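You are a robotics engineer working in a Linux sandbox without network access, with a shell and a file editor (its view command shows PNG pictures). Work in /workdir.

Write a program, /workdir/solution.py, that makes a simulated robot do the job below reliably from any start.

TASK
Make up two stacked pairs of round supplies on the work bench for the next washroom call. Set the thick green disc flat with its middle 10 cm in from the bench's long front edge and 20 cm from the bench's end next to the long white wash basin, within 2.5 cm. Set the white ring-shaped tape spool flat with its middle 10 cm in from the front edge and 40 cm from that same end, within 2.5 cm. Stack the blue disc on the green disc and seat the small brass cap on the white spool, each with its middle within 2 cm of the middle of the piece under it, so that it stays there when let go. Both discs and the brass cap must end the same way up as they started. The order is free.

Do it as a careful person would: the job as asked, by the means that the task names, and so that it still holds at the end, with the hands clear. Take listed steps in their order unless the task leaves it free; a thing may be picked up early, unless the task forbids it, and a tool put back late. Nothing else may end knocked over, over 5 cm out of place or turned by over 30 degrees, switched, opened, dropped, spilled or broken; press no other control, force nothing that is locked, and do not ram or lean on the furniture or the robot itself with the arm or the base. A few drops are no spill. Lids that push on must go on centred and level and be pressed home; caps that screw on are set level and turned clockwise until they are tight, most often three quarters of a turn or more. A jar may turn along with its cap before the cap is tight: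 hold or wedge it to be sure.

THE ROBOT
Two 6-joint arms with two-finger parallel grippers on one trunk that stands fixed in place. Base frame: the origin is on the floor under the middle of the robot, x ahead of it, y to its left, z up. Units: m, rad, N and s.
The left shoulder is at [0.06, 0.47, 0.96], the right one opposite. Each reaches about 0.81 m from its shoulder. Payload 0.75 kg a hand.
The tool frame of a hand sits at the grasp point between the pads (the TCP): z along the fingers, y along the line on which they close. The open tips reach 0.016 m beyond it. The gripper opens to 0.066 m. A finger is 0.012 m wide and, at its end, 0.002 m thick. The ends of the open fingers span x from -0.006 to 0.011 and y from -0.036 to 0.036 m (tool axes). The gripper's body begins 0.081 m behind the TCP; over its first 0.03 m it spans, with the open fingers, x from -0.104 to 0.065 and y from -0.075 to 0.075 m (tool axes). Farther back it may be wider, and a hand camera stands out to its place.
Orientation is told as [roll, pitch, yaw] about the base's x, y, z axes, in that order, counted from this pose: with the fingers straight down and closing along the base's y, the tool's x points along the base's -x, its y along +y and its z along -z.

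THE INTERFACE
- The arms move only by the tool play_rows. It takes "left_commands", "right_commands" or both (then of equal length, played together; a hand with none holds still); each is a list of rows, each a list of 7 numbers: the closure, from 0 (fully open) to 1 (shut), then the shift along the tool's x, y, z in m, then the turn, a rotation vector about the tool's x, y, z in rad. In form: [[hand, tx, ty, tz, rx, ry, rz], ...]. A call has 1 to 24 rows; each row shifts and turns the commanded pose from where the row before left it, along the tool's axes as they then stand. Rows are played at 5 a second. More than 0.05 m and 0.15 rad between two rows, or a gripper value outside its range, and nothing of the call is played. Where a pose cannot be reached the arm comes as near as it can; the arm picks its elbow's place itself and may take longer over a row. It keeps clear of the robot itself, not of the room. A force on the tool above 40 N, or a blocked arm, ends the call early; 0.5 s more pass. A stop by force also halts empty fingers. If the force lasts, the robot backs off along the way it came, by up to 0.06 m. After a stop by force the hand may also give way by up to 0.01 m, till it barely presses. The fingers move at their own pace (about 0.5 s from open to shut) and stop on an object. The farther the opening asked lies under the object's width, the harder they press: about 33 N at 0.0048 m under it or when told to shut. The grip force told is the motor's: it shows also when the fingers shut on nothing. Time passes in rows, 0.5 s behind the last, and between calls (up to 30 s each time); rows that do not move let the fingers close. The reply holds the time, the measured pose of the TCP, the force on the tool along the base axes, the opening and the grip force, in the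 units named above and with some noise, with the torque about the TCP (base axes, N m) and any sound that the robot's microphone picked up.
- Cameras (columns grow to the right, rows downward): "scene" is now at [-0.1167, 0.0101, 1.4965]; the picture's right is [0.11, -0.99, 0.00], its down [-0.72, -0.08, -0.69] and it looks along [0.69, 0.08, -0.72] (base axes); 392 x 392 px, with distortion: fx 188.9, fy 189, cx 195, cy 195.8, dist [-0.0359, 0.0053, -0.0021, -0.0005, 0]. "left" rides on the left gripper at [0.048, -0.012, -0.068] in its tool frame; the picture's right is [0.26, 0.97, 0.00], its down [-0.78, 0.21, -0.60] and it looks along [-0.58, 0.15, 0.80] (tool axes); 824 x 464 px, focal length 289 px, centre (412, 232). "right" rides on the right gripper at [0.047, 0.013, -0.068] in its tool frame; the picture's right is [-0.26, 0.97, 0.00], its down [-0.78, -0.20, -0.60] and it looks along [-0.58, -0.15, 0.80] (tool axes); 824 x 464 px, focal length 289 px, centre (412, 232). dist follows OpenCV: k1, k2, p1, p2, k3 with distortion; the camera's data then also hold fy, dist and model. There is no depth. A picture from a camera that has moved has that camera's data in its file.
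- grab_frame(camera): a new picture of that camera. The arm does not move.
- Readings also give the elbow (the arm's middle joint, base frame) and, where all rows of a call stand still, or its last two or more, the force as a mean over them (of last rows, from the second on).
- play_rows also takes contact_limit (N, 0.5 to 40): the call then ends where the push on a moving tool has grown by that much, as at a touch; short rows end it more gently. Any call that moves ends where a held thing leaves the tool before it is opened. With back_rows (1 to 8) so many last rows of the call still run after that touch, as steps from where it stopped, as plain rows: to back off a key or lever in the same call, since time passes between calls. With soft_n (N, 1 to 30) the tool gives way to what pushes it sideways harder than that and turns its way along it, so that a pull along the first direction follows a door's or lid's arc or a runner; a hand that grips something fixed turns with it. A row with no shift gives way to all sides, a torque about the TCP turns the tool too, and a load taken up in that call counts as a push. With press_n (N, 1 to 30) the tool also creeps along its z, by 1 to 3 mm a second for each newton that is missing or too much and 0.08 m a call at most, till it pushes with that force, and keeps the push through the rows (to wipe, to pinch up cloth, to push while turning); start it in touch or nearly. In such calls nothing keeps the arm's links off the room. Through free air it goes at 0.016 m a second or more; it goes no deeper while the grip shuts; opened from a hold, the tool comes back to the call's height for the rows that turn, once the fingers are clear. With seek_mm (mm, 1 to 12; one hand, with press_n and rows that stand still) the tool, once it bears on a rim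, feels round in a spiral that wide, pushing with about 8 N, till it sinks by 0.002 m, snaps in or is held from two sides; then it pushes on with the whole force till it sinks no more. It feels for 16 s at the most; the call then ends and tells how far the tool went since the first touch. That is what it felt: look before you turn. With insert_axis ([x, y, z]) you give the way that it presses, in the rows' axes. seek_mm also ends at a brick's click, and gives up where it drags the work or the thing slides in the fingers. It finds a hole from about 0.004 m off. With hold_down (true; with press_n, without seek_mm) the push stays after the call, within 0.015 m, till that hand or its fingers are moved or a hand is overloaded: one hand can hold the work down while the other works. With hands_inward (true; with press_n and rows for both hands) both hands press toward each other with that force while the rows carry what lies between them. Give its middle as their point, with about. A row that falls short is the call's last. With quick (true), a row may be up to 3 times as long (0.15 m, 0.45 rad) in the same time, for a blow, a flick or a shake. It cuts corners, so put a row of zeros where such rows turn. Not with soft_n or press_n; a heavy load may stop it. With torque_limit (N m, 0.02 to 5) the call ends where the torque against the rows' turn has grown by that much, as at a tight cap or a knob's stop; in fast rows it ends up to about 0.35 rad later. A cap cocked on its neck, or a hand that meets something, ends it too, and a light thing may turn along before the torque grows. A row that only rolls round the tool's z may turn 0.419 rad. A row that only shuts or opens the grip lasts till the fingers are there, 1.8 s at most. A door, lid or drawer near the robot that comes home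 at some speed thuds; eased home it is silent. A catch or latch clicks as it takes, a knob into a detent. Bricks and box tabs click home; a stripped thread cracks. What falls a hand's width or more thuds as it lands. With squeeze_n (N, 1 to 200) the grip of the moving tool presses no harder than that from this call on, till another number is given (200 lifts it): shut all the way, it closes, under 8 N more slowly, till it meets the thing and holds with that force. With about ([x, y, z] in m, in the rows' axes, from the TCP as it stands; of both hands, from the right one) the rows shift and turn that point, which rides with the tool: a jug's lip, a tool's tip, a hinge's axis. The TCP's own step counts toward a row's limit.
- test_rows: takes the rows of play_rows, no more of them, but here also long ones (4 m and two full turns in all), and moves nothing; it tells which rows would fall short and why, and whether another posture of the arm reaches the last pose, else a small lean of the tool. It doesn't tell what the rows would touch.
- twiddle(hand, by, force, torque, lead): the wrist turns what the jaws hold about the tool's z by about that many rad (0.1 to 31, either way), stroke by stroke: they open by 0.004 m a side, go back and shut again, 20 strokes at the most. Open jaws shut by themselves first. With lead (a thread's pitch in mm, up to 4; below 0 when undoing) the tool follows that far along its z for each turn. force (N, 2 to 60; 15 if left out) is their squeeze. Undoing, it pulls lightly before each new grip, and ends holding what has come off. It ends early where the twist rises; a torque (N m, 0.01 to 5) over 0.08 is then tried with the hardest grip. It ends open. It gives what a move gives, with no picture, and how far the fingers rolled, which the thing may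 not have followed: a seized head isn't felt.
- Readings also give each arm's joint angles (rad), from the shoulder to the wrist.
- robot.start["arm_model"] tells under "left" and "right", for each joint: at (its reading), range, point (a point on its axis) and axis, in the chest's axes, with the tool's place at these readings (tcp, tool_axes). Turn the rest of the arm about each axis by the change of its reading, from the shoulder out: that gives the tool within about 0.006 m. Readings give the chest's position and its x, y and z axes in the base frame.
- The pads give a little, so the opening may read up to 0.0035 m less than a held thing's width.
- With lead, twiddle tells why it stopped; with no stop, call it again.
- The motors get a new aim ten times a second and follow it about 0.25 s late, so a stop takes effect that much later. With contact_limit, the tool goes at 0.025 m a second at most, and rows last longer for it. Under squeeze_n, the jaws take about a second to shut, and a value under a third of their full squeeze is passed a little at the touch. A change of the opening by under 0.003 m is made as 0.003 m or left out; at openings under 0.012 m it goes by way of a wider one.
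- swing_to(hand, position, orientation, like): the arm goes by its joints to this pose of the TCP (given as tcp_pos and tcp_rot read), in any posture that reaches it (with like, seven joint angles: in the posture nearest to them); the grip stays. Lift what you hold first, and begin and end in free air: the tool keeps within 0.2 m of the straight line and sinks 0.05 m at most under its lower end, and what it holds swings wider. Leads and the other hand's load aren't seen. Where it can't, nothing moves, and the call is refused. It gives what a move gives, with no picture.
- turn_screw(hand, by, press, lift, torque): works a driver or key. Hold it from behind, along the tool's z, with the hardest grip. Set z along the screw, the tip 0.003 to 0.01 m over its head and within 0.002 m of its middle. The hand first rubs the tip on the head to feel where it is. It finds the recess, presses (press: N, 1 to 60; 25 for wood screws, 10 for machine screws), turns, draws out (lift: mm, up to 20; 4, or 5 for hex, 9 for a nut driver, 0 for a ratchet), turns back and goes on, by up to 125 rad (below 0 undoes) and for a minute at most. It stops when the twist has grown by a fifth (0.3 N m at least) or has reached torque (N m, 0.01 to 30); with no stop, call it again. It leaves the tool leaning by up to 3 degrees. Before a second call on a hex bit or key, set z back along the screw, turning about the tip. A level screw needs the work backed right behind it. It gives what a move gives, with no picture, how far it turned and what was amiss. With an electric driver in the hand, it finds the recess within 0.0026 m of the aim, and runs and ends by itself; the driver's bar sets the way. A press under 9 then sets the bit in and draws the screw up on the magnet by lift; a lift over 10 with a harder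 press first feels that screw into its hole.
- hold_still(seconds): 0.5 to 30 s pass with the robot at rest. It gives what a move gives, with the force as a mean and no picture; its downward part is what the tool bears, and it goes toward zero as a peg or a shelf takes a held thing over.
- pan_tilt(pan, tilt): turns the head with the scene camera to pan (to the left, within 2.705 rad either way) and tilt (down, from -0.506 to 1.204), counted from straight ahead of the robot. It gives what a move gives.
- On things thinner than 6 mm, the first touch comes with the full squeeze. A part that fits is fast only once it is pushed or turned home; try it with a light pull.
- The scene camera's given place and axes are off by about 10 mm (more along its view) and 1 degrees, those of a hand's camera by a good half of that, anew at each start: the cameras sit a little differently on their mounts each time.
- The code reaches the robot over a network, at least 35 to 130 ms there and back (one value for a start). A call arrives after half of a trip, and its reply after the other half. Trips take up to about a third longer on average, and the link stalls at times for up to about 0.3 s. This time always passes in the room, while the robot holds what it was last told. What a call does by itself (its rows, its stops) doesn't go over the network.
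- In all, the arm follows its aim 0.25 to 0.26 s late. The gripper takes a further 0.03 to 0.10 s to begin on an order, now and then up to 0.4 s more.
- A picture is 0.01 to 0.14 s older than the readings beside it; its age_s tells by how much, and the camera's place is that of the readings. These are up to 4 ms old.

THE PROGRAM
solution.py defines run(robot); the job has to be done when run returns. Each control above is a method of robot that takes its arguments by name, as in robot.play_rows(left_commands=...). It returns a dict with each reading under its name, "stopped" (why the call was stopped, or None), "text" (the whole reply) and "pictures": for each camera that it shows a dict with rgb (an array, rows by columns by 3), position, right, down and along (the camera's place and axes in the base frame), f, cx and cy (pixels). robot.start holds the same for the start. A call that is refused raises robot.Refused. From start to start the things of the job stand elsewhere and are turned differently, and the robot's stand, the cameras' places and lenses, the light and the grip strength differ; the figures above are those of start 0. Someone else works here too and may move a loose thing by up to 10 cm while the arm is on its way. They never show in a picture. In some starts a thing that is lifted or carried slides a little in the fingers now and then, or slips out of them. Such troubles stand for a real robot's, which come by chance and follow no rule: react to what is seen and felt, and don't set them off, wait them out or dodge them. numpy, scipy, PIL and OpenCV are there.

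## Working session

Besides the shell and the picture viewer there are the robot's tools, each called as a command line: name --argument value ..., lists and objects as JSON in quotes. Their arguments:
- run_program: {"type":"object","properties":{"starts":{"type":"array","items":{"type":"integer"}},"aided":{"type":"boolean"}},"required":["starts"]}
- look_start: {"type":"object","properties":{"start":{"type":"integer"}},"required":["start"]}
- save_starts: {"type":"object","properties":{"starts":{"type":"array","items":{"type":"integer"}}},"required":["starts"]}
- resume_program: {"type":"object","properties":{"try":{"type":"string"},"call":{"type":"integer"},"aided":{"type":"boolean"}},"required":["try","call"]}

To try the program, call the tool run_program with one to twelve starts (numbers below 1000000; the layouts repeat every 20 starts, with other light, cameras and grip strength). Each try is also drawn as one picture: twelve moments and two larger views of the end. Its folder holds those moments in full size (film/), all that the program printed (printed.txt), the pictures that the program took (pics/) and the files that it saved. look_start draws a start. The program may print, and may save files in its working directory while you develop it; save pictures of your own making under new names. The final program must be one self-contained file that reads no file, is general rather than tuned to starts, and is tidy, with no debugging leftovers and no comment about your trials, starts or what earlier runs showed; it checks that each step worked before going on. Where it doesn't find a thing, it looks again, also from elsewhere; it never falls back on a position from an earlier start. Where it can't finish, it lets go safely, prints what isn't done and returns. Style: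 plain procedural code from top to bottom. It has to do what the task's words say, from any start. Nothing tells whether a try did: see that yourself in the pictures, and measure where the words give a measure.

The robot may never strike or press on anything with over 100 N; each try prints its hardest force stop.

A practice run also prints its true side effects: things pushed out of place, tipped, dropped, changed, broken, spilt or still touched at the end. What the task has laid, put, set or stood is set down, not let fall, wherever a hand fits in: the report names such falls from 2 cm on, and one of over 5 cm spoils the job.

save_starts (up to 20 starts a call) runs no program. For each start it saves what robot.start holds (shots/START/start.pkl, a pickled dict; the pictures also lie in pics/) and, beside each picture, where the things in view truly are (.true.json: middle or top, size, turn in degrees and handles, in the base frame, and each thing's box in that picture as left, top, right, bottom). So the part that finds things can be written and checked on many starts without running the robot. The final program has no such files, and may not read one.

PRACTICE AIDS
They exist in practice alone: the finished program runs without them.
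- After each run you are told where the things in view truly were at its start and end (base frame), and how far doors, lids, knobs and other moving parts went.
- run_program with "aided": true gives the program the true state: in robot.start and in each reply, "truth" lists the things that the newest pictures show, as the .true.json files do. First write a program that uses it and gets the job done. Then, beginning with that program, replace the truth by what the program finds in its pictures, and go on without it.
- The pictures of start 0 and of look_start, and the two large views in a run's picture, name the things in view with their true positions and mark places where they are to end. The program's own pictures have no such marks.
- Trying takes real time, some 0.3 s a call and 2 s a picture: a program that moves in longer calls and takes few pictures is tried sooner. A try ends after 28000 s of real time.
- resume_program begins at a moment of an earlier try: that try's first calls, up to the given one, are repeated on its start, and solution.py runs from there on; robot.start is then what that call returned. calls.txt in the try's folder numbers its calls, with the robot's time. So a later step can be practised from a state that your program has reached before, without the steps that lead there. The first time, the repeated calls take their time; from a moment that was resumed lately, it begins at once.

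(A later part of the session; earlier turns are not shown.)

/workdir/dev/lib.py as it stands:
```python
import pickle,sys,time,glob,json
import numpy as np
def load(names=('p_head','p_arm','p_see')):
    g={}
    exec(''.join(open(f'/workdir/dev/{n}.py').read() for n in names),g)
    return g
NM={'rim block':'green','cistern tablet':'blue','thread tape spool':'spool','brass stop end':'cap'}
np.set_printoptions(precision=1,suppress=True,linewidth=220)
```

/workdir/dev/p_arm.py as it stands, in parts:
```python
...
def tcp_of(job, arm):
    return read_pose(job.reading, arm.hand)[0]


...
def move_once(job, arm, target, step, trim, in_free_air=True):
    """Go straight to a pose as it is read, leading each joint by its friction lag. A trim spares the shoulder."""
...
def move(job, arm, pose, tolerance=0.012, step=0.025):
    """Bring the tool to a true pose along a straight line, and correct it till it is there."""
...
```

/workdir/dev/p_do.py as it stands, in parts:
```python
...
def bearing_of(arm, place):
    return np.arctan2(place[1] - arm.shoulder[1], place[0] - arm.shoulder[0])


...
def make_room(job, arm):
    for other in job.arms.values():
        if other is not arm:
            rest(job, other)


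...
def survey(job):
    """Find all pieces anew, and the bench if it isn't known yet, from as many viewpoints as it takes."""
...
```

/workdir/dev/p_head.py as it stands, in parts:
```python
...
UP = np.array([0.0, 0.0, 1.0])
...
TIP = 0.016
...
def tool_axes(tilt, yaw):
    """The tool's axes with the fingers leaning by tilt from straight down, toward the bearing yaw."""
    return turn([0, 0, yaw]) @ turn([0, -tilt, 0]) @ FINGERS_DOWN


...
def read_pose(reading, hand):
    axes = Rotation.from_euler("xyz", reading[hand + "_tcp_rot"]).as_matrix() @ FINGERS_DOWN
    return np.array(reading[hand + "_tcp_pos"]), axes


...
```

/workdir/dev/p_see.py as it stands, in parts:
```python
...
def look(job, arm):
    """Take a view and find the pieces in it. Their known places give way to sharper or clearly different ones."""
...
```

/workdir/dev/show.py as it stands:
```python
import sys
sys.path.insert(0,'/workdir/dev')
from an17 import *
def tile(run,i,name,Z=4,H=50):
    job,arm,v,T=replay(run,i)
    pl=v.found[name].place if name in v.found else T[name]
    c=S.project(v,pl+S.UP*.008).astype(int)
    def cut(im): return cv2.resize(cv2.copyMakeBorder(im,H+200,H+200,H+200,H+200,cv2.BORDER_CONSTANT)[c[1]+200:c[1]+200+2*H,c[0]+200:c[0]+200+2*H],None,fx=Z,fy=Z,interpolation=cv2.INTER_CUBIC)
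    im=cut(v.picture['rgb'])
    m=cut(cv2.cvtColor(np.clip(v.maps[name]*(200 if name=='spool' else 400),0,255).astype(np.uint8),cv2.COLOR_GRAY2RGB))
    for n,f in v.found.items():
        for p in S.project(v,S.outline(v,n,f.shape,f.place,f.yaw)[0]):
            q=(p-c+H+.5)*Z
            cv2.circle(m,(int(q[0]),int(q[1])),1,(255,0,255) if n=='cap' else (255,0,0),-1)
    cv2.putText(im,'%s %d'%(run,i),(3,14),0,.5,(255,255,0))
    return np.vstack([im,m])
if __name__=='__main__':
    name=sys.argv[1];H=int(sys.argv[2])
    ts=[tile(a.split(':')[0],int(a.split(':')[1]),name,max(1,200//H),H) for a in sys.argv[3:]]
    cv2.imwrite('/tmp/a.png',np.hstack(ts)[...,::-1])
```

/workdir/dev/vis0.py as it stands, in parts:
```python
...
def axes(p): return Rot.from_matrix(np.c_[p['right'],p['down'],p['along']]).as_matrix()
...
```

```bash
cd /workdir; cat dev/an19.py; python3 dev/show.py blue 130 011_start13:15 011_start13:24 011_start13:14 011_start12:15 2>&1 | tail -3; grep -n "held_at" runs/01[01]*/trace.txt | grep blue | grep green | cut -c1-220 | head -50
```

```text
import sys
sys.path.insert(0,'/workdir/dev')
import lib,an17,pickle,numpy as np
from types import SimpleNamespace
src=''.join(open(f'/workdir/dev/{n}.py').read() for n in('p_head','p_arm','p_see'))
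src=src.replace("    if match < 0.7 or","    print(name,PIECES[name].shapes.index(shape),place*1e3,'match %.2f'%match,'contrast %.2f'%np.median(inside-outside),'fall %.2f off %.2f in %.2f'%(np.mean(np.clip(fall / 0.05, 0, 1)),np.mean(1/(1 + (offsets / (0.8 + size / 150)) ** 4)),np.mean(inside > piece.cuts[0])),'size %.0f shown %.2f'%(size,shown.mean()))\n    if match < 0.7 or")
G={};exec(src,G);an17.S=SimpleNamespace(**G)
for a in sys.argv[1:]:
    print(a,{k:v*1e3 for k,v in an17.replay(a.split(':')[0],int(a.split(':')[1]))[3].items()})
runs/010_start0/trace.txt:29:        LOOK 7 r tw [ 2.1  0.9 -4.2] eye 1.00  |green [603 -61 878][2 2 2] 0.88 d1 |cap [599 323 853][17 55 -7] 0.82 d16 |blue [619  73 863][ 4 -1  3] 0.78 d7 held_at [ 7.7 -0.2 22.4]
runs/010_start0/trace.txt:76:        LOOK 18 l tw [ 2.4 -0.9  2.3] eye 0.98  |spool [604 138 902][2 1 7] 0.88 d1 |blue [619  76 867][4 2 7] 0.77 d5 |green [609 -61 866][8 2 6] 0.78 d6 held_at [ 4.3 -0.2 17.8]
runs/010_start0/trace.txt:98:        LOOK 24 l tw [ 2.4 -0.6  0.9] eye 1.00  |cap [609 137 897][4 1 5] 0.87 d1 |blue [618  74 866][3 0 6] 0.93 d4 |spool [608 138 866][3 0 6] 0.87 d3 |green [604 -63 865][3 0 5] 0.98 d6 he
runs/010_start0/trace.txt:102:        LOOK 25 l tw [ 2.2 -0.6  0.9] eye 1.00  |cap [606 139 886][2 1 6] 0.67 d1 |blue [618  75 866][3 1 6] 0.85 d4 |spool [608 138 865][3 0 5] 0.82 d3 |green [605 -64 865][ 4 -1  5] 0.82 d
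runs/010_start0/trace.txt:134:        LOOK 31 l tw [ 2.  -0.7  0.4] eye 1.00  |blue [554  19 874][3 1 8] 0.84 d1 |green [607 -64 868][ 6 -1  8] 0.74 d12 held_at [ 6.2 -0.1 18.6]
runs/010_start0/trace.txt:157:        LOOK 36 r tw [ 2.2  0.9 -3.7] eye 1.00  |blue [601 -63 896][1 1 3] 0.84 d1 |cap [615 151 874][ 8 15 -1] 0.83 d8 |green [602 -62 862][1 1 2] 0.82 d2 held_at [ 9.7  0.1 18.3]
runs/010_start0/trace.txt:160:        LOOK 37 r tw [ 2.  1. -4.] eye 1.00  |blue [601 -62 890][0 1 3] 0.82 d1 |cap [616 152 874][ 9 16 -1] 0.82 d8 |green [602 -62 862][1 1 2] 0.86 d2 held_at [ 9.8  0.  18.1]
runs/010_start1/trace.txt:62:        LOOK 13 r tw [ 1.4 -0.7 -1.8] eye 0.99  |green [ 598 -118  886][ 4 -2 -2] 0.89 d1 |blue [608 -43 858][ 5 -1 -2] 0.82 d4 held_at [15.4 -0.1 21.8]
runs/010_start1/trace.txt:66:        LOOK 14 r tw [ 1.4 -0.6 -1.9] eye 0.99  |green [ 603 -115  862][ 4 -2 -3] 0.91 d1 |blue [608 -43 857][ 5 -1 -3] 0.71 d4 held_at [15.6 -0.1 21.7]
runs/010_start1/trace.txt:87:        LOOK 19 l tw [ 0.7 -3.4 -4.8] eye 0.98  |spool [601  85 897][2 3 3] 0.66 d1 |blue [609 -41 859][ 6  1 -1] 0.94 d5 |green [ 609 -114  859][ 7 -1 -1] 0.89 d6 held_at [12.   0.1 14.9]
runs/010_start1/trace.txt:114:        LOOK 25 l tw [ 1.  -3.6 -5. ] eye 1.00  |spool [608  85 885][4 1 0] 0.83 d1 |blue [608 -41 859][ 5  1 -1] 0.95 d5 |green [ 607 -114  858][ 5 -1 -2] 0.91 d6 held_at [10.1  0.  19.4]
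runs/010_start1/trace.txt:117:        LOOK 26 l tw [ 1.  -3.6 -4.9] eye 1.00  |spool [607  86 866][4 2 0] 0.93 d1 |blue [608 -40 860][5 2 0] 0.85 d5 |green [ 607 -112  859][ 5  1 -1] 0.78 d7 held_at [10.4  0.  19. ]
runs/010_start1/trace.txt:172:        LOOK 36 l tw [ 1.1 -3.5 -4.4] eye 1.00  |cap [610  83 889][ 5  1 -1] 0.89 d1 |blue [ 610 -105  880][ 7  0 -2] 0.95 d6 |spool [609  85 860][4 1 0] 0.91 d3 |green [ 609 -116  858][ 8 -
runs/010_start1/trace.txt:178:        LOOK 37 l tw [ 1.1 -3.6 -4.7] eye 1.00  |cap [609  85 881][ 5  1 -1] 0.84 d1 |blue [ 609 -106  881][ 6 -1 -1] 0.97 d6 |spool [609  85 860][4 1 0] 0.86 d3 |green [ 608 -116  858][ 7 -
runs/010_start10/trace.txt:85:        LOOK 21 r tw [-0.  -0.6 -0.2] eye 0.99  |blue [ 599 -162  894][2 0 1] 0.88 d1 |spool [603  39 862][ 4 -2  2] 1.00 d6 |green [ 601 -159  862][2 0 2] 0.81 d2 held_at [ 8.5 -0.2 19.4]
runs/010_start10/trace.txt:88:        LOOK 22 r tw [-0.  -0.6 -0.4] eye 0.99  |blue [ 600 -159  889][2 0 2] 0.89 d1 |spool [604  39 861][ 5 -2  1] 1.00 d6 |green [ 601 -159  861][2 0 1] 0.85 d2 held_at [ 8.8 -0.1 18.8]
runs/010_start10/trace.txt:109:        LOOK 27 l tw [-0.2 -1.3  0.5] eye 1.00  |cap [601  40 890][4 1 0] 0.89 d1 |blue [ 605 -162  882][ 5 -4  0] 0.72 d7 |spool [602  41 862][3 0 2] 0.89 d3 |green [ 605 -162  859][ 5 -3 
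runs/010_start2/trace.txt:76:        LOOK 19 r tw [-1.7 -0.2  1.5] eye 1.00  |blue [ 599 -157  899][ 3 -1  1] 0.88 d1 |green [ 599 -158  863][ 3 -1  3] 0.71 d3 held_at [ 5.7 -0.1 21. ]
runs/010_start2/trace.txt:78:        LOOK 20 r tw [-1.7 -0.8  2.2] eye 1.00  |blue [ 598 -158  890][ 3 -1  2] 0.86 d1 |green [ 599 -159  863][ 3 -2  3] 0.74 d2 held_at [ 5.9  0.1 20.6]
runs/010_start2/trace.txt:99:        LOOK 25 l tw [ 2.3 -1.2 -0.9] eye 0.96  |cap [599  42 891][4 4 5] 0.88 d1 |blue [ 602 -155  887][4 0 5] 0.96 d6 |spool [602  43 866][4 4 6] 0.83 d2 |green [ 600 -156  865][4 1 5] 0.87
runs/010_start2/trace.txt:102:        LOOK 26 l tw [ 2.6 -0.7 -0.4] eye 0.96  |cap [603  43 888][4 5 6] 0.81 d1 |blue [ 605 -155  887][7 0 5] 0.96 d6 |spool [603  43 866][5 4 6] 0.75 d2 |green [ 602 -155  865][6 2 5] 0.8
runs/010_start3/trace.txt:132:        LOOK 30 r tw [ 1.1 -0.4 -2.6] eye 0.99  |blue [602 -66 896][5 0 1] 0.88 d1 |green [603 -61 862][4 0 2] 0.74 d3 held_at [ 7.9 -0.1 20.1]
runs/010_start3/trace.txt:135:        LOOK 31 r tw [ 1.3 -0.5 -3.1] eye 0.99  |blue [605 -62 889][ 4 -1  2] 0.89 d1 |green [603 -61 862][4 0 2] 0.74 d2 held_at [ 8.3 -0.  19.4]
runs/010_start4/trace.txt:30:        LOOK 7 r tw [-3.2  0.4 -0.5] eye 1.00  |green [604 -58 887][2 2 9] 0.90 d1 |blue [619  29 867][2 5 7] 0.73 d8 held_at [ 9.5  0.1 21.4]
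runs/010_start4/trace.txt:76:        LOOK 17 l tw [-3.1 -0.5  2.2] eye 0.99  |spool [605 140 893][ 3 -4  0] 0.85 d1 |blue [621  20 859][ 4 -4 -1] 0.86 d5 |green [610 -63 858][ 5 -5 -2] 0.98 d6 held_at [ 5.5  0.1 19.4]
runs/010_start4/trace.txt:101:        LOOK 23 l tw [-3.5 -1.2  1.9] eye 0.99  |cap [607 140 885][ 4 -3 -1] 0.82 d1 |blue [622  21 860][ 5 -3  0] 0.97 d4 |spool [608 140 860][ 4 -4  0] 0.86 d3 |green [611 -62 860][ 6 -4  
runs/010_start4/trace.txt:104:        LOOK 24 l tw [-3.3 -0.5  2.1] eye 0.99  |cap [609 140 882][ 4 -3 -1] 0.83 d1 |blue [622  20 859][ 5 -4 -1] 0.97 d4 |spool [608 140 860][ 4 -4  0] 0.86 d3 |green [611 -63 859][ 6 -5 -
runs/010_start4/trace.txt:154:        LOOK 35 r tw [-2.9  1.  -1.1] eye 1.00  |blue [606 -62 904][ 3  0 10] 0.86 d1 |cap [613 150 883][6 7 8] 0.85 d8 |green [607 -58 871][ 2  0 11] 0.86 d3 held_at [ 9.3 -0.2 19.8]
runs/010_start4/trace.txt:161:        LOOK 36 r tw [-2.9  0.8 -0.8] eye 1.00  |blue [607 -59 896][ 2  0 10] 0.89 d1 |cap [612 151 883][5 8 8] 0.78 d9 |green [607 -58 870][ 2  0 10] 0.86 d3 held_at [ 9.6 -0.  19.3]
runs/010_start5/trace.txt:77:        LOOK 19 r tw [ 1.7  3.5 -0.4] eye 1.00  |blue [ 602 -111  891][ 0 10  3] 0.87 d1 |spool [596 103 861][-8 10  1] 0.95 d7 |green [ 604 -110  863][-1  9  3] 0.83 d2 held_at [ 7.8 -0.3 19
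runs/010_start5/trace.txt:79:        LOOK 20 r tw [ 2.   3.5 -1.1] eye 1.00  |blue [ 603 -111  891][-2  9  3] 0.88 d1 |spool [598 103 863][-6 10  3] 1.00 d7 |green [ 603 -109  864][-2 10  4] 0.83 d2 held_at [ 8.3 -0.1 18
runs/010_start5/trace.txt:107:        LOOK 27 l tw [-3.5 -0.5  2.4] eye 0.99  |cap [607  91 893][ 4 -1  2] 0.81 d1 |blue [ 604 -124  885][-1 -4  3] 0.91 d6 |spool [607  92 862][ 3 -1  2] 0.90 d2 |green [ 604 -122  863][-
runs/010_start5/trace.txt:109:        LOOK 28 l tw [-3.5  0.1  2.6] eye 0.99  |cap [608  92 883][ 3 -1  1] 0.83 d1 |blue [ 605 -126  884][ 0 -6  2] 0.97 d6 |spool [606  92 862][ 2 -1  2] 0.83 d2 |green [ 604 -122  863][-
runs/010_start6/trace.txt:56:        LOOK 13 l tw [ 3.9 -0.  -4.5] eye 0.99  |blue [547  17 885][ 0 -7  8] 0.84 d1 |green [608 -67 866][  8 -12   6] 0.71 d10 held_at [ 9.1 -0.1 20.9]
runs/010_start6/trace.txt:59:        LOOK 14 l tw [ 3.7 -0.  -4.4] eye 0.99  |blue [551  16 874][ 0 -7  8] 0.83 d1 |green [601 -63 867][ 1 -8  7] 0.73 d7 held_at [ 9.4 -0.2 20.5]
runs/010_start6/trace.txt:103:        LOOK 25 r tw [ 0.2 -1.9  0.8] eye 1.00  |blue [605 -61 890][ 6 -3 -2] 0.89 d1 |spool [608 137 858][ 8 -6 -2] 0.78 d8 |green [606 -59 858][ 6 -4 -2] 0.76 d2 held_at [ 6.6  0.4 17.7]
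runs/010_start6/trace.txt:106:        LOOK 26 r tw [ 0.2 -1.5 -0. ] eye 1.00  |blue [605 -60 884][ 5 -3 -2] 0.82 d1 |spool [610 137 858][10 -6 -2] 0.72 d9 |green [606 -59 858][ 6 -4 -2] 0.77 d2 held_at [ 7.2  0.3 16.5]
runs/010_start6/trace.txt:128:        LOOK 31 l tw [ 3.2  0.9 -5.2] eye 0.99  |cap [598 139 893][ 3 -6  6] 0.88 d1 |blue [601 -63 889][ 1 -7  7] 0.96 d6 |spool [602 137 867][ 2 -6  7] 0.85 d3 |green [601 -64 866][ 1 -9  
runs/010_start6/trace.txt:131:        LOOK 32 l tw [ 3.2  0.6 -5.3] eye 0.99  |cap [603 137 889][ 3 -6  6] 0.85 d1 |blue [601 -63 889][ 1 -7  7] 0.90 d6 |spool [602 137 867][ 2 -6  7] 0.86 d3 |green [601 -64 866][ 1 -9  
runs/010_start7/trace.txt:85:        LOOK 19 r tw [ 1.6 -1.3 -1.6] eye 1.00  |blue [ 605 -117  891][ 6 -4 -3] 0.90 d1 |cap [598 158 856][11  1 -4] 0.86 d10 |spool [613  80 857][ 9 -5 -3] 0.99 d6 |green [ 607 -114  857][ 
runs/010_start7/trace.txt:91:        LOOK 20 r tw [ 1.6 -1.5 -1.4] eye 1.00  |blue [ 607 -114  885][ 6 -4 -3] 0.89 d1 |spool [612  80 858][ 8 -5 -2] 0.97 d7 |green [ 607 -114  857][ 6 -5 -3] 0.84 d2 held_at [ 8.4 -0.  18
runs/010_start9/trace.txt:63:        LOOK 12 r tw [-0.7  0.7 -0.8] eye 1.00  |green [600 -57 890][0 4 7] 0.85 d1 |cap [564 246 862][ 4 17  2] 0.84 d11 |blue [565  29 865][1 4 5] 0.99 d3 held_at [ 9.   0.3 20.7]
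runs/010_start9/trace.txt:65:        LOOK 13 r tw [-0.8  1.2 -1.5] eye 1.00  |green [601 -57 872][0 4 6] 0.85 d1 |blue [566  30 865][2 5 5] 0.97 d3 held_at [ 9.   0.2 20.9]
runs/010_start9/trace.txt:110:        LOOK 24 r tw [-0.4  0.6 -0.4] eye 1.00  |blue [603 -60 904][0 4 7] 0.87 d1 |cap [562 244 864][ 2 15  4] 0.86 d10 |spool [600 142 868][-1 -1  8] 1.00 d7 |green [603 -57 866][1 4 6] 0.
runs/010_start9/trace.txt:112:        LOOK 25 r tw [-0.6  0.4 -0.4] eye 1.00  |blue [600 -58 896][-1  3  7] 0.83 d1 |cap [562 245 863][ 2 16  3] 0.87 d10 |spool [600 143 867][-1  0  7] 1.00 d7 |green [603 -57 866][1 4 6]
runs/010_start9/trace.txt:133:        LOOK 30 l tw [ 2.1 -1.  -4.2] eye 0.99  |cap [602 141 895][ 3 -3  3] 0.85 d1 |blue [602 -61 888][ 0 -1  6] 0.72 d6 |spool [603 140 864][ 2 -3  4] 0.88 d3 |green [603 -66 864][ 1 -6  
runs/011_start12/trace.txt:107:        LOOK 25 r tw [-1.2 -1.8  1.3] eye 1.00  |green [ 602 -111  880][3 1 4] 0.90 d1 |blue [556 -29 864][3 1 4] 0.90 d3 held_at [11.3 -0.1 23. ]
runs/011_start12/trace.txt:112:        LOOK 26 r tw [-1.3 -1.6  1.2] eye 1.00  |green [ 605 -110  869][3 2 4] 0.90 d1 |blue [557 -28 863][4 2 3] 0.87 d3 held_at [11.2 -0.1 23.2]
runs/011_start12/trace.txt:131:        LOOK 31 r tw [-1.3 -1.5  0.9] eye 1.00  |blue [ 605 -112  901][3 2 5] 0.88 d1 |spool [609  93 864][4 0 4] 0.64 d7 |green [ 607 -109  865][3 2 5] 0.85 d3 held_at [ 7.   0.1 19.9]
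runs/011_start12/trace.txt:134:        LOOK 32 r tw [-1.3 -1.8  1.1] eye 1.00  |blue [ 609 -110  890][3 1 5] 0.88 d1 |green [ 607 -109  864][3 2 4] 0.84 d3 held_at [ 7.2  0.1 21.6]
```

View /tmp/a.png

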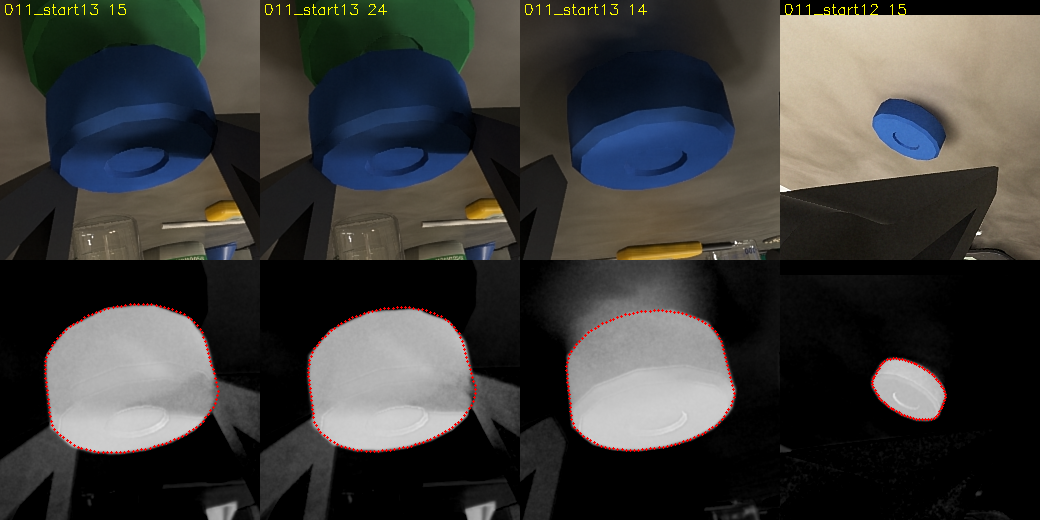

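```bash
cd /workdir; sed -i 's/if match < 0.7 or/if match < 0.62 or/g' dev/an19.py; python3 dev/an19.py 011_start13:15 011_start13:24 | grep -i "green\|start"; python3 dev/show.py green 130 011_start13:15 011_start13:24 011_start13:23 011_start13:20 2>&1 | tail -3
```

```text
011_start13:15 {'green': array([605., -57., 860.]), 'spool': array([569., 253., 860.]), 'blue': array([604., -58., 894.]), 'cap': array([552., 140., 860.])}
011_start13:24 {'green': array([605., -57., 860.]), 'spool': array([569., 253., 860.]), 'blue': array([607., -61., 895.]), 'cap': array([552., 140., 860.])}
```

View /tmp/a.png

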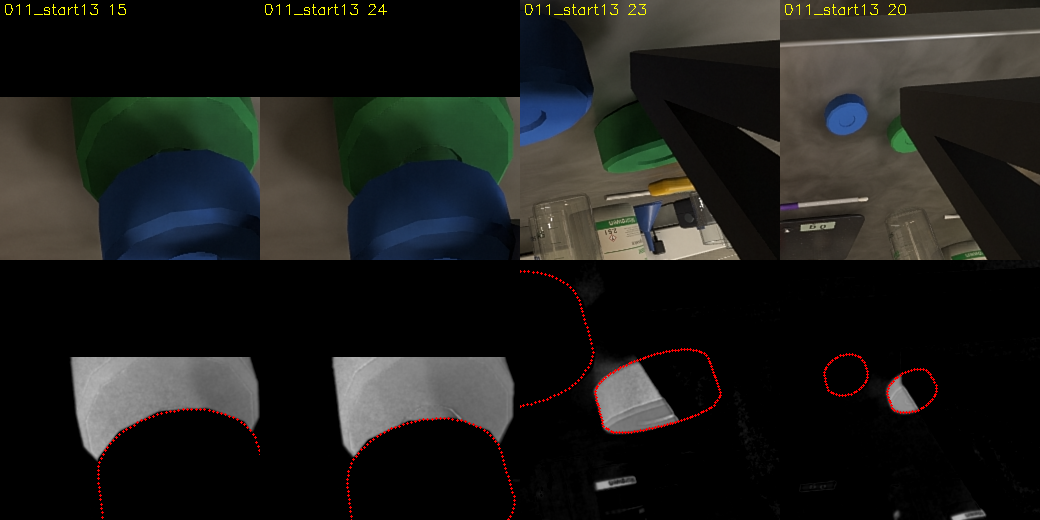

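```bash
cd /workdir; cat > dev/explore5.py <<'E'

def work(job):
    survey(job)
    arm=job.arms['right']; make_room(job,arm)
    spot=np.array([0.66,-0.16,arm.level])
    print('places',job.places,'level',arm.level)
    for tilt in (40,50,55,60,65):
        t=np.radians(tilt);axes=tool_axes(t,bearing_of(arm,spot))
        pose=lambda h:(spot+h*UP-TIP*axes[:,2],axes)
        move(job,arm,pose(0.08));look(job,arm)
        move(job,arm,pose(0.035),tolerance=0.003,step=0.01);look(job,arm)
        for k in range(14):
            p,a=read_pose(job.reading,'right')
            move_once(job,arm,(p-0.004*UP,a),0.004,trim=False,in_free_air=False)
            d=p[2]-tcp_of(job,arm)[2]
            v=look(job,arm)
            tip=v.tcp+TIP*v.tool[:,2]
            print(tilt,'sank %.1f'%(d*1e3),'tip over level %.1f'%((tip[2]-arm.level)*1e3),'true tilt %.1f'%np.degrees(np.arccos(-v.tool[2,2])),'roll %.1f'%np.degrees(v.tool[2,1]),job.reading['right_wrist_force'],{n:round((tip[2]-f.place[2])*1e3,1) for n,f in v.found.items()})
            if d<0.0012 and k>1: break
        move(job,arm,pose(0.08))
E
cat dev/p_head.py dev/p_arm.py dev/p_see.py dev/p_do.py dev/explore5.py dev/dbg.py > solution.py; grep -h "truly\|" runs/011_start17/printed.txt | head -5; python3 - <<'E'
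import json,glob
for s in range(20):
    f=glob.glob(f'/workdir/shots/{s}/pics/*scene.true.json')
    if not f: continue
    d=json.load(open(f[0]))
    d=d if isinstance(d,list) else d.get('things',d)
    print(s,{t['name'][:6]:t['centre'][:2] for t in d if t['name'] in('rim block','cistern tablet','thread tape spool','brass stop end')})
print([t for t in d if t['name']=='brass stop end'])
E
```

```text
Note: the blue disc is not where it was.
Not in place: blue disc.
0 {'rim bl': [0.563, -0.231], 'thread': [0.592, 0.421], 'cister': [0.615, 0.074], 'brass ': [0.582, 0.268]}
1 {'rim bl': [0.635, -0.219], 'thread': [0.578, 0.376], 'cister': [0.603, -0.042], 'brass ': [0.603, 0.239]}
2 {'rim bl': [0.653, -0.339], 'thread': [0.581, 0.205], 'cister': [0.53, -0.207], 'brass ': [0.552, 0.092]}
3 {'rim bl': [0.645, -0.182], 'thread': [0.553, 0.407], 'cister': [0.6, 0.073], 'brass ': [0.549, 0.272]}
4 {'rim bl': [0.53, -0.173], 'thread': [0.563, 0.418], 'cister': [0.617, 0.024], 'brass ': [0.583, 0.311]}
5 {'rim bl': [0.687, -0.15], 'thread': [0.584, 0.247], 'cister': [0.53, 0.001], 'brass ': [0.565, 0.164]}
6 {'rim bl': [0.651, -0.147], 'thread': [0.572, 0.341], 'cister': [0.535, 0.161], 'brass ': [0.55, 0.276]}
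7 {'rim bl': [0.58, -0.254], 'thread': [0.615, 0.332], 'cister': [0.528, 0.009], 'brass ': [0.587, 0.157]}
8 {'rim bl': [0.646, -0.194], 'thread': [0.583, 0.262], 'cister': [0.66, -0.005], 'brass ': [0.568, 0.144]}
9 {'rim bl': [0.602, -0.168], 'thread': [0.562, 0.294], 'cister': [0.664, 0.03], 'brass ': [0.56, 0.229]}
10 {'rim bl': [0.629, -0.309], 'thread': [0.553, 0.171], 'cister': [0.639, -0.082], 'brass ': [0.564, 0.099]}
11 {'rim bl': [0.536, -0.174], 'thread': [0.577, 0.373], 'cister': [0.678, 0.056], 'brass ': [0.57, 0.28]}
12 {'rim bl': [0.533, -0.206], 'thread': [0.557, 0.353], 'cister': [0.601, -0.048], 'brass ': [0.574, 0.202]}
13 {'rim bl': [0.6, -0.166], 'thread': [0.569, 0.253], 'cister': [0.549, 0.029], 'brass ': [0.552, 0.14]}
14 {'rim bl': [0.65, -0.179], 'thread': [0.543, 0.266], 'cister': [0.575, -0.022], 'brass ': [0.533, 0.189]}
15 {'rim bl': [0.558, -0.205], 'thread': [0.551, 0.333], 'cister': [0.57, 0.02], 'brass ': [0.545, 0.166]}
16 {'rim bl': [0.559, -0.25], 'thread': [0.552, 0.2], 'cister': [0.531, -0.028], 'brass ': [0.556, 0.146]}
17 {'rim bl': [0.642, -0.261], 'thread': [0.552, 0.288], 'cister': [0.656, -0.046], 'brass ': [0.546, 0.135]}
18 {'rim bl': [0.645, -0.162], 'thread': [0.569, 0.359], 'cister': [0.613, 0.056], 'brass ': [0.542, 0.271]}
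19 {'rim bl': [0.533, -0.165], 'thread': [0.535, 0.321], 'cister': [0.524, -0.062], 'brass ': [0.55, 0.21]}
[{'name': 'brass stop end', 'centre': [0.55, 0.21, 0.869], 'size': [0.023, 0.026, 0.019], 'yaw': 100.0, 'tilt': 0, 'foot_top_z': [0.86, 0.879]}]
```

run_program --starts '[10]' --aided true

```text
start 10: the program ran to its end; ended at 161 s after 137 calls; force stops 0; side effects: none; picture: runs/013_start10/film.png
truly, at the start (base frame, m): rim block middle [0.629, -0.309, 0.871], turned 49.0 degrees; thread tape spool middle [0.553, 0.171, 0.867], turned -110.0 degrees; cistern tablet middle [0.639, -0.082, 0.869], turned -32.0 degrees; brass stop end middle [0.564, 0.099, 0.869], turned 154.0 degrees
truly, at the end (base frame, m): rim block middle [0.629, -0.309, 0.871], turned 49.0 degrees; thread tape spool middle [0.553, 0.171, 0.867], turned -110.0 degrees; cistern tablet middle [0.639, -0.082, 0.869], turned -32.0 degrees; brass stop end middle [0.564, 0.099, 0.869], turned 154.0 degrees
truly, parts that move: floor cleaner trigger turns from 0 (shut) to 20 (open) degrees: -0 at the start, -0 to -0 on the way, -0 at the end; kitchen scale tare button slides from 0 (shut) to 2 (open) mm: -0 at the start, -0 to -0 on the way, -0 at the end; glass cleaner trigger turns from 0 (shut) to 20 (open) degrees: -0 at the start, -0 to -0 on the way, -0 at the end; sprayer relief button slides from 0 (shut) to 4 (open) mm: -0 at the start, -0 to -0 on the way, -0 at the end
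0.5 [2.0, -0.6, 5.7] {'blue': np.float64(27.6)}
55 sank 1.5 tip over level 22.2 true tilt 55.2 roll -0.0 [3.3, 1.2, 5.3] {'blue': np.float64(26.2)}
55 sank 2.0 tip over level 20.2 true tilt 55.7 roll -0.3 [2.6, 0.6, 5.4] {'blue': np.float64(24.0)}
55 sank 2.0 tip over level 18.1 true tilt 55.7 roll -0.3 [3.5, 2.9, 4.9] {'blue': np.float64(22.0)}
55 sank 1.0 tip over level 17.1 true tilt 56.3 roll -0.4 [2.3, 2.0, 5.0] {'blue': np.float64(21.2)}
60 sank 3.3 tip over level 31.5 true tilt 60.2 roll -2.0 [3.6, 2.1, 5.5] {'blue': np.float64(35.6)}
60 sank 2.2 tip over level 29.2 true tilt 60.5 roll -2.8 [3.5, 2.3, 6.1] {'blue': np.float64(33.2)}
60 sank 2.0 tip over level 27.3 true tilt 61.5 roll -3.7 [3.3, 1.8, 5.4] {'blue': np.float64(31.5)}
60 sank 3.6 tip over level 24.3 true tilt 62.2 roll -4.7 [-0.2, -0.5, 5.0] {'blue': np.float64(28.1)}
60 sank 2.2 tip over level 21.4 true tilt 62.0 roll -5.5 [3.6, 0.2, 5.6] {'blue': np.float64(25.4)}
60 sank 2.1 tip over level 19.7 true tilt 62.3 roll -6.4 [0.9, 0.6, 3.7] {'blue': np.float64(23.5)}
60 sank 1.3 tip over level 18.6 true tilt 63.0 roll -7.6 [2.6, 1.1, 5.6] {'blue': np.float64(22.2)}
60 sank 2.6 tip over level 16.2 true tilt 63.9 roll -8.9 [3.0, 2.4, 5.5] {'blue': np.float64(19.7)}
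60 sank 3.7 tip over level 12.9 true tilt 63.9 roll -9.5 [-1.8, 0.5, 5.1] {'blue': np.float64(16.7)}
60 sank 2.0 tip over level 10.6 true tilt 64.4 roll -10.4 [2.3, -0.7, 5.7] {'blue': np.float64(13.9)}
60 sank 2.5 tip over level 8.3 true tilt 65.0 roll -11.2 [-0.7, -1.7, 6.1] {}
60 sank -1.5 tip over level 10.0 true tilt 66.0 roll -12.3 [3.3, 0.4, 7.6] {'blue': np.float64(13.7)}
65 sank 3.3 tip over level 30.7 true tilt 64.9 roll -0.6 [4.2, 0.7, 5.4] {'blue': np.float64(34.7)}
65 sank 5.1 tip over level 25.8 true tilt 65.0 roll -0.7 [-1.5, -2.6, 4.9] {'blue': np.float64(29.5)}
65 sank 3.4 tip over level 22.4 true tilt 65.2 roll -0.8 [0.2, 1.4, 5.6] {'blue': np.float64(26.2)}
65 sank 3.9 tip over level 18.5 true tilt 65.2 roll -1.4 [0.3, 1.1, 5.1] {'blue': np.float64(22.6)}
65 sank 2.2 tip over level 16.3 true tilt 65.3 roll -1.7 [3.1, 0.8, 5.2] {'blue': np.float64(20.2)}
65 sank 4.4 tip over level 12.1 true tilt 65.6 roll -2.3 [-1.6, 1.1, 4.9] {'blue': np.float64(16.0)}
65 sank 1.6 tip over level 10.3 true tilt 65.4 roll -2.7 [0.7, -0.1, 5.6] {'blue': np.float64(13.8)}
65 sank -0.9 tip over level 11.4 true tilt 65.9 roll -3.6 [0.8, -0.6, 7.8] {'blue': np.float64(14.9)}
Not in place: brass cap, blue disc, white spool, green disc.
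```

```bash
cd /workdir; cut -c1-150 runs/013_start10/printed.txt | head -40; grep -v "dq " runs/013_start10/trace.txt | tail -34 | cut -c1-200
```

```text
places {'green': array([ 0.6, -0.3,  0.9]), 'spool': array([0.6, 0.2, 0.9]), 'blue': array([ 0.6, -0.1,  0.9]), 'cap': array([0.6, 0.1, 0.9])} level 0
40 sank 5.9 tip over level 29.1 true tilt 38.9 roll -0.0 [4.5, 0.9, 6.7] {'blue': np.float64(33.2)}
40 sank 9.6 tip over level 19.6 true tilt 38.7 roll 0.1 [-7.8, -4.3, 3.1] {'blue': np.float64(23.6)}
40 sank 7.5 tip over level 11.9 true tilt 38.6 roll -0.1 [-3.9, -1.8, 3.7] {'blue': np.float64(16.0)}
40 sank 6.2 tip over level 5.9 true tilt 38.9 roll -0.1 [3.6, 2.2, 5.9] {'blue': np.float64(10.5)}
40 sank 6.3 tip over level -0.6 true tilt 38.3 roll -0.0 [3.4, 2.7, 5.7] {'blue': np.float64(2.1)}
40 sank 0.5 tip over level -1.2 true tilt 38.6 roll 0.1 [1.9, 2.8, 12.6] {'blue': np.float64(3.0)}
50 sank 3.9 tip over level 30.8 true tilt 50.3 roll 0.0 [3.1, 3.1, 6.4] {'blue': np.float64(34.7)}
50 sank 4.1 tip over level 27.0 true tilt 50.3 roll -0.1 [4.3, 2.0, 5.2] {'blue': np.float64(30.8)}
50 sank 3.9 tip over level 22.8 true tilt 50.3 roll 0.1 [4.4, 1.8, 4.6] {'blue': np.float64(26.8)}
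50 sank 3.3 tip over level 19.8 true tilt 50.7 roll 0.1 [-1.5, -0.5, 4.1] {'blue': np.float64(23.8)}
50 sank 2.6 tip over level 17.0 true tilt 50.7 roll 0.0 [2.5, 2.1, 5.9] {'blue': np.float64(21.1)}
50 sank 4.1 tip over level 13.2 true tilt 50.6 roll 0.1 [1.1, 1.6, 5.5] {'blue': np.float64(16.8)}
50 sank 3.8 tip over level 9.0 true tilt 50.9 roll 0.0 [2.4, 0.5, 4.8] {'blue': np.float64(13.1)}
50 sank 2.8 tip over level 6.4 true tilt 51.1 roll 0.1 [3.3, 0.2, 5.4] {'blue': np.float64(10.2)}
50 sank 2.7 tip over level 3.8 true tilt 51.1 roll -0.1 [3.7, 2.4, 5.1] {'blue': np.float64(8.1)}
50 sank 3.0 tip over level 0.7 true tilt 51.8 roll -0.4 [1.6, -0.2, 4.7] {'blue': np.float64(5.2)}
50 sank 0.7 tip over level 0.5 true tilt 52.2 roll -0.1 [-1.6, -1.0, 6.5] {'blue': np.float64(4.5)}
55 sank 3.1 tip over level 33.1 true tilt 55.3 roll -0.2 [1.8, 0.6, 5.4] {'blue': np.float64(37.1)}
55 sank 3.5 tip over level 29.5 true tilt 55.1 roll 0.0 [-0.6, 0.9, 5.5] {'blue': np.float64(33.3)}
55 sank 2.0 tip over level 27.6 true tilt 55.3 roll -0.1 [4.0, 1.3, 5.4] {'blue': np.float64(31.6)}
55 sank 1.6 tip over level 25.9 true tilt 55.3 roll -0.2 [3.7, 2.1, 5.9] {'blue': np.float64(29.9)}
55 sank 2.4 tip over level 23.5 true tilt 56.0 roll -0.5 [2.0, -0.6, 5.7] {'blue': np.float64(27.6)}
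55 sank 1.5 tip over level 22.2 true tilt 55.2 roll -0.0 [3.3, 1.2, 5.3] {'blue': np.float64(26.2)}
55 sank 2.0 tip over level 20.2 true tilt 55.7 roll -0.3 [2.6, 0.6, 5.4] {'blue': np.float64(24.0)}
55 sank 2.0 tip over level 18.1 true tilt 55.7 roll -0.3 [3.5, 2.9, 4.9] {'blue': np.float64(22.0)}
55 sank 1.0 tip over level 17.1 true tilt 56.3 roll -0.4 [2.3, 2.0, 5.0] {'blue': np.float64(21.2)}
60 sank 3.3 tip over level 31.5 true tilt 60.2 roll -2.0 [3.6, 2.1, 5.5] {'blue': np.float64(35.6)}
60 sank 2.2 tip over level 29.2 true tilt 60.5 roll -2.8 [3.5, 2.3, 6.1] {'blue': np.float64(33.2)}
60 sank 2.0 tip over level 27.3 true tilt 61.5 roll -3.7 [3.3, 1.8, 5.4] {'blue': np.float64(31.5)}
60 sank 3.6 tip over level 24.3 true tilt 62.2 roll -4.7 [-0.2, -0.5, 5.0] {'blue': np.float64(28.1)}
60 sank 2.2 tip over level 21.4 true tilt 62.0 roll -5.5 [3.6, 0.2, 5.6] {'blue': np.float64(25.4)}
60 sank 2.1 tip over level 19.7 true tilt 62.3 roll -6.4 [0.9, 0.6, 3.7] {'blue': np.float64(23.5)}
60 sank 1.3 tip over level 18.6 true tilt 63.0 roll -7.6 [2.6, 1.1, 5.6] {'blue': np.float64(22.2)}
60 sank 2.6 tip over level 16.2 true tilt 63.9 roll -8.9 [3.0, 2.4, 5.5] {'blue': np.float64(19.7)}
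60 sank 3.7 tip over level 12.9 true tilt 63.9 roll -9.5 [-1.8, 0.5, 5.1] {'blue': np.float64(16.7)}
60 sank 2.0 tip over level 10.6 true tilt 64.4 roll -10.4 [2.3, -0.7, 5.7] {'blue': np.float64(13.9)}
60 sank 2.5 tip over level 8.3 true tilt 65.0 roll -11.2 [-0.7, -1.7, 6.1] {}
60 sank -1.5 tip over level 10.0 true tilt 66.0 roll -12.3 [3.3, 0.4, 7.6] {'blue': np.float64(13.7)}
65 sank 3.3 tip over level 30.7 true tilt 64.9 roll -0.6 [4.2, 0.7, 5.4] {'blue': np.float64(34.7)}
  134.1 move r [ 647.7 -166.4  953.4]  err [ 1.4 -1.   1.5] elb 1.39 F [2.7, 2.6, -6.2] op 0.066  
  135.4 move r [ 647.1 -166.7  952.1] trim err [-0.1  0.1  1.4] elb 1.46 F [18.5, 10.1, -3.5] op 0.066  
        LOOK 50 r tw [-0.2 -0.8  0.2] eye 0.99 
  138.3 move r [ 647.1 -166.7  907.1]  err [-0.6 -0.2 -0.2] elb 1.50 F [3.2, 3.3, 4.8] op 0.066  
        LOOK 51 r tw [-0.2 -0.8  0.2] eye 0.99  |blue [640 -83 862][ 1 -1  2] 0.80 d3
  140.2 move r [ 646.5 -166.9  902.9] TOUCH [ 0.4 -0.7 -3.3] err [ 0.4 -0.7  0.7] elb 1.51 F [4.2, 0.7, 5.4] op 0.066  
        LOOK 52 r tw [-0.2 -0.1  0.3] eye 0.99  |blue [640 -83 861][ 1 -1  1] 0.80 d3
PRINT 65 sank 3.3 tip over level 30.7 true tilt 64.9 roll -0.6 [4.2, 0.7, 5.4] {'blue': np.float64(34.7)}
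  142.0 move r [ 646.9 -167.6  899.6] TOUCH [-0.2 -0.5 -5.1] err [-0.2 -0.5 -1.1] elb 1.51 F [-1.5, -2.6, 4.9] op 0.066  
        LOOK 53 r tw [-0.1 -0.6  0.1] eye 0.99  |blue [640 -83 862][ 1 -1  2] 0.85 d3
PRINT 65 sank 5.1 tip over level 25.8 true tilt 65.0 roll -0.7 [-1.5, -2.6, 4.9] {'blue': np.float64(29.5)}
  143.7 move r [ 646.7 -168.1  894.5] TOUCH [-1.1  1.6 -3.4] err [-1.1  1.6  0.6] elb 1.51 F [0.2, 1.4, 5.6] op 0.066  
        LOOK 54 r tw [-0.1 -0.9  0.2] eye 0.99  |blue [640 -83 862][ 1 -1  2] 0.85 d3
PRINT 65 sank 3.4 tip over level 22.4 true tilt 65.2 roll -0.8 [0.2, 1.4, 5.6] {'blue': np.float64(26.2)}
  145.5 move r [ 645.6 -166.5  891.1] TOUCH [ 0.3 -0.9 -3.9] err [ 0.3 -0.9  0.1] elb 1.51 F [0.3, 1.1, 5.1] op 0.066  
        LOOK 55 r tw [-0.2 -0.9  0.2] eye 0.99  |blue [640 -82 861][1 0 1] 0.83 d3
PRINT 65 sank 3.9 tip over level 18.5 true tilt 65.2 roll -1.4 [0.3, 1.1, 5.1] {'blue': np.float64(22.6)}
  147.2 move r [ 645.9 -167.4  887.2] TOUCH [-0.4  1.3 -2.2] err [-0.4  1.3  1.8] elb 1.51 F [3.1, 0.8, 5.2] op 0.066  
        LOOK 56 r tw [-0.1 -0.8  0.2] eye 0.99  |blue [641 -80 861][2 2 1] 0.87 d3
PRINT 65 sank 2.2 tip over level 16.3 true tilt 65.3 roll -1.7 [3.1, 0.8, 5.2] {'blue': np.float64(20.2)}
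  148.9 move r [ 645.5 -166.1  885. ] TOUCH [-0.9  0.7 -4.4] err [-0.9  0.7 -0.4] elb 1.51 F [-1.6, 1.1, 4.9] op 0.066  
        LOOK 57 r tw [-0.  -1.3  0.2] eye 0.99  |blue [640 -82 861][1 0 1] 0.79 d3
PRINT 65 sank 4.4 tip over level 12.1 true tilt 65.6 roll -2.3 [-1.6, 1.1, 4.9] {'blue': np.float64(16.0)}
  150.7 move r [ 644.6 -165.4  880.6] TOUCH [ 0.1  0.8 -1.6] err [0.1 0.8 2.4] elb 1.51 F [0.7, -0.1, 5.6] op 0.066  
        LOOK 58 r tw [-0.  -0.7  0.2] eye 0.99  |blue [640 -83 862][ 1 -1  2] 0.78 d3
PRINT 65 sank 1.6 tip over level 10.3 true tilt 65.4 roll -2.7 [0.7, -0.1, 5.6] {'blue': np.float64(13.8)}
  152.4 move r [ 644.7 -164.6  879. ] TOUCH [-0.2  1.4  0.9] err [-0.2  1.4  4.9] elb 1.51 F [0.8, -0.6, 7.8] op 0.066  
        LOOK 59 r tw [-0.  -0.8  0.1] eye 0.99  |blue [640 -83 862][ 1 -1  2] 0.81 d3
PRINT 65 sank -0.9 tip over level 11.4 true tilt 65.9 roll -3.6 [0.8, -0.6, 7.8] {'blue': np.float64(14.9)}
  154.3 move r [ 647.1 -166.7  952.1]  err [-1.1 -0.1  0.9] elb 1.47 F [1.7, -1.0, -8.4] op 0.066  
        opening 0.088 0.066 0.0 [0.4 0.1 0.8] 
        opening 0.066 0.066 0.1 [-0.1  0.3  1. ] 
  161.3 move r [ 360. -380. 1120.]  err [-2.6 -5.1  6.9] elb 1.78 F [1.5, 1.9, -9.3] op 0.066  
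PRINT Not in place: brass cap, blue disc, white spool, green disc.
```

```bash
cd /workdir; cat > dev/an20.py <<'E'
import pickle,glob,sys,numpy as np
from types import SimpleNamespace
np.set_printoptions(precision=0,suppress=True)
for f in sorted(sum((glob.glob(f'runs/{p}/log.pkl') for p in sys.argv[1:]),[])):
    L=pickle.load(open(f,'rb'));last={};held=set()
    for i,l in enumerate(L):
        arm,reading=pickle.loads(l['pre'])[:2]
        for n,p in l['T'].items():
            if n in last and np.linalg.norm(p-last[n])>.015 and arm.held!=n and n not in held:
                d=lambda p:min(np.hypot(p[0]-.06,p[1]-s) for s in(.47,-.47))
                print(f.split('/')[1],i,'t%.0f'%reading['clock'],n,last[n]*1e3,p*1e3,'by %.0f'%(1e3*np.linalg.norm(p-last[n])),'reach %.3f -> %.3f'%(d(last[n]),d(p)))
            last[n]=p
            if n!=arm.held: held.discard(n)
        if arm.held: held.add(arm.held)
E
python3 dev/an20.py '009*' '010*' '011*'
```

```text
009_start11 12 t90 green [ 536. -174.  860.] [ 621. -204.  860.] by 90 reach 0.561 -> 0.621
009_start8 12 t84 green [ 646. -194.  860.] [ 607. -152.  860.] by 57 reach 0.648 -> 0.633
010_start1 4 t36 green [ 635. -219.  860.] [ 622. -132.  860.] by 88 reach 0.627 -> 0.656
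010_start1 31 t221 blue [603. -42. 860.] [ 603. -105.  882.] by 67 reach 0.691 -> 0.654
010_start10 5 t38 green [ 629. -309.  860.] [ 696. -289.  860.] by 70 reach 0.591 -> 0.661
010_start3 33 t236 cap [549. 272. 860.] [635. 238. 860.] by 92 reach 0.528 -> 0.620
010_start5 23 t151 cap [565. 164. 860.] [648. 163. 860.] by 83 reach 0.590 -> 0.663
010_start9 7 t72 blue [664.  30. 860.] [564.  25. 860.] by 100 reach 0.747 -> 0.672
011_start13 61 t370 cap [551.  65. 860.] [606. 147. 863.] by 99 reach 0.636 -> 0.634
011_start14 7 t68 green [ 650. -179.  860.] [ 626. -152.  860.] by 36 reach 0.658 -> 0.649
011_start15 25 t190 cap [545. 166. 860.] [590. 126. 853.] by 61 reach 0.572 -> 0.632
011_start16 7 t62 green [ 559. -250.  860.] [ 575. -207.  860.] by 46 reach 0.545 -> 0.578
011_start17 5 t42 blue [656. -46. 860.] [748. -83. 860.] by 99 reach 0.731 -> 0.789
011_start18 5 t39 green [ 645. -162.  860.] [ 716. -221.  860.] by 92 reach 0.661 -> 0.702
011_start19 18 t125 blue [524. -62. 860.] [588. -53. 860.] by 65 reach 0.618 -> 0.673
011_start21 10 t80 green [ 635. -219.  860.] [ 681. -257.  860.] by 60 reach 0.627 -> 0.657
011_start21 14 t116 green [ 681. -257.  860.] [ 615. -139.  860.] by 135 reach 0.657 -> 0.646
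011_start23 5 t38 green [ 645. -182.  860.] [683. -93. 860.] by 97 reach 0.652 -> 0.728
```

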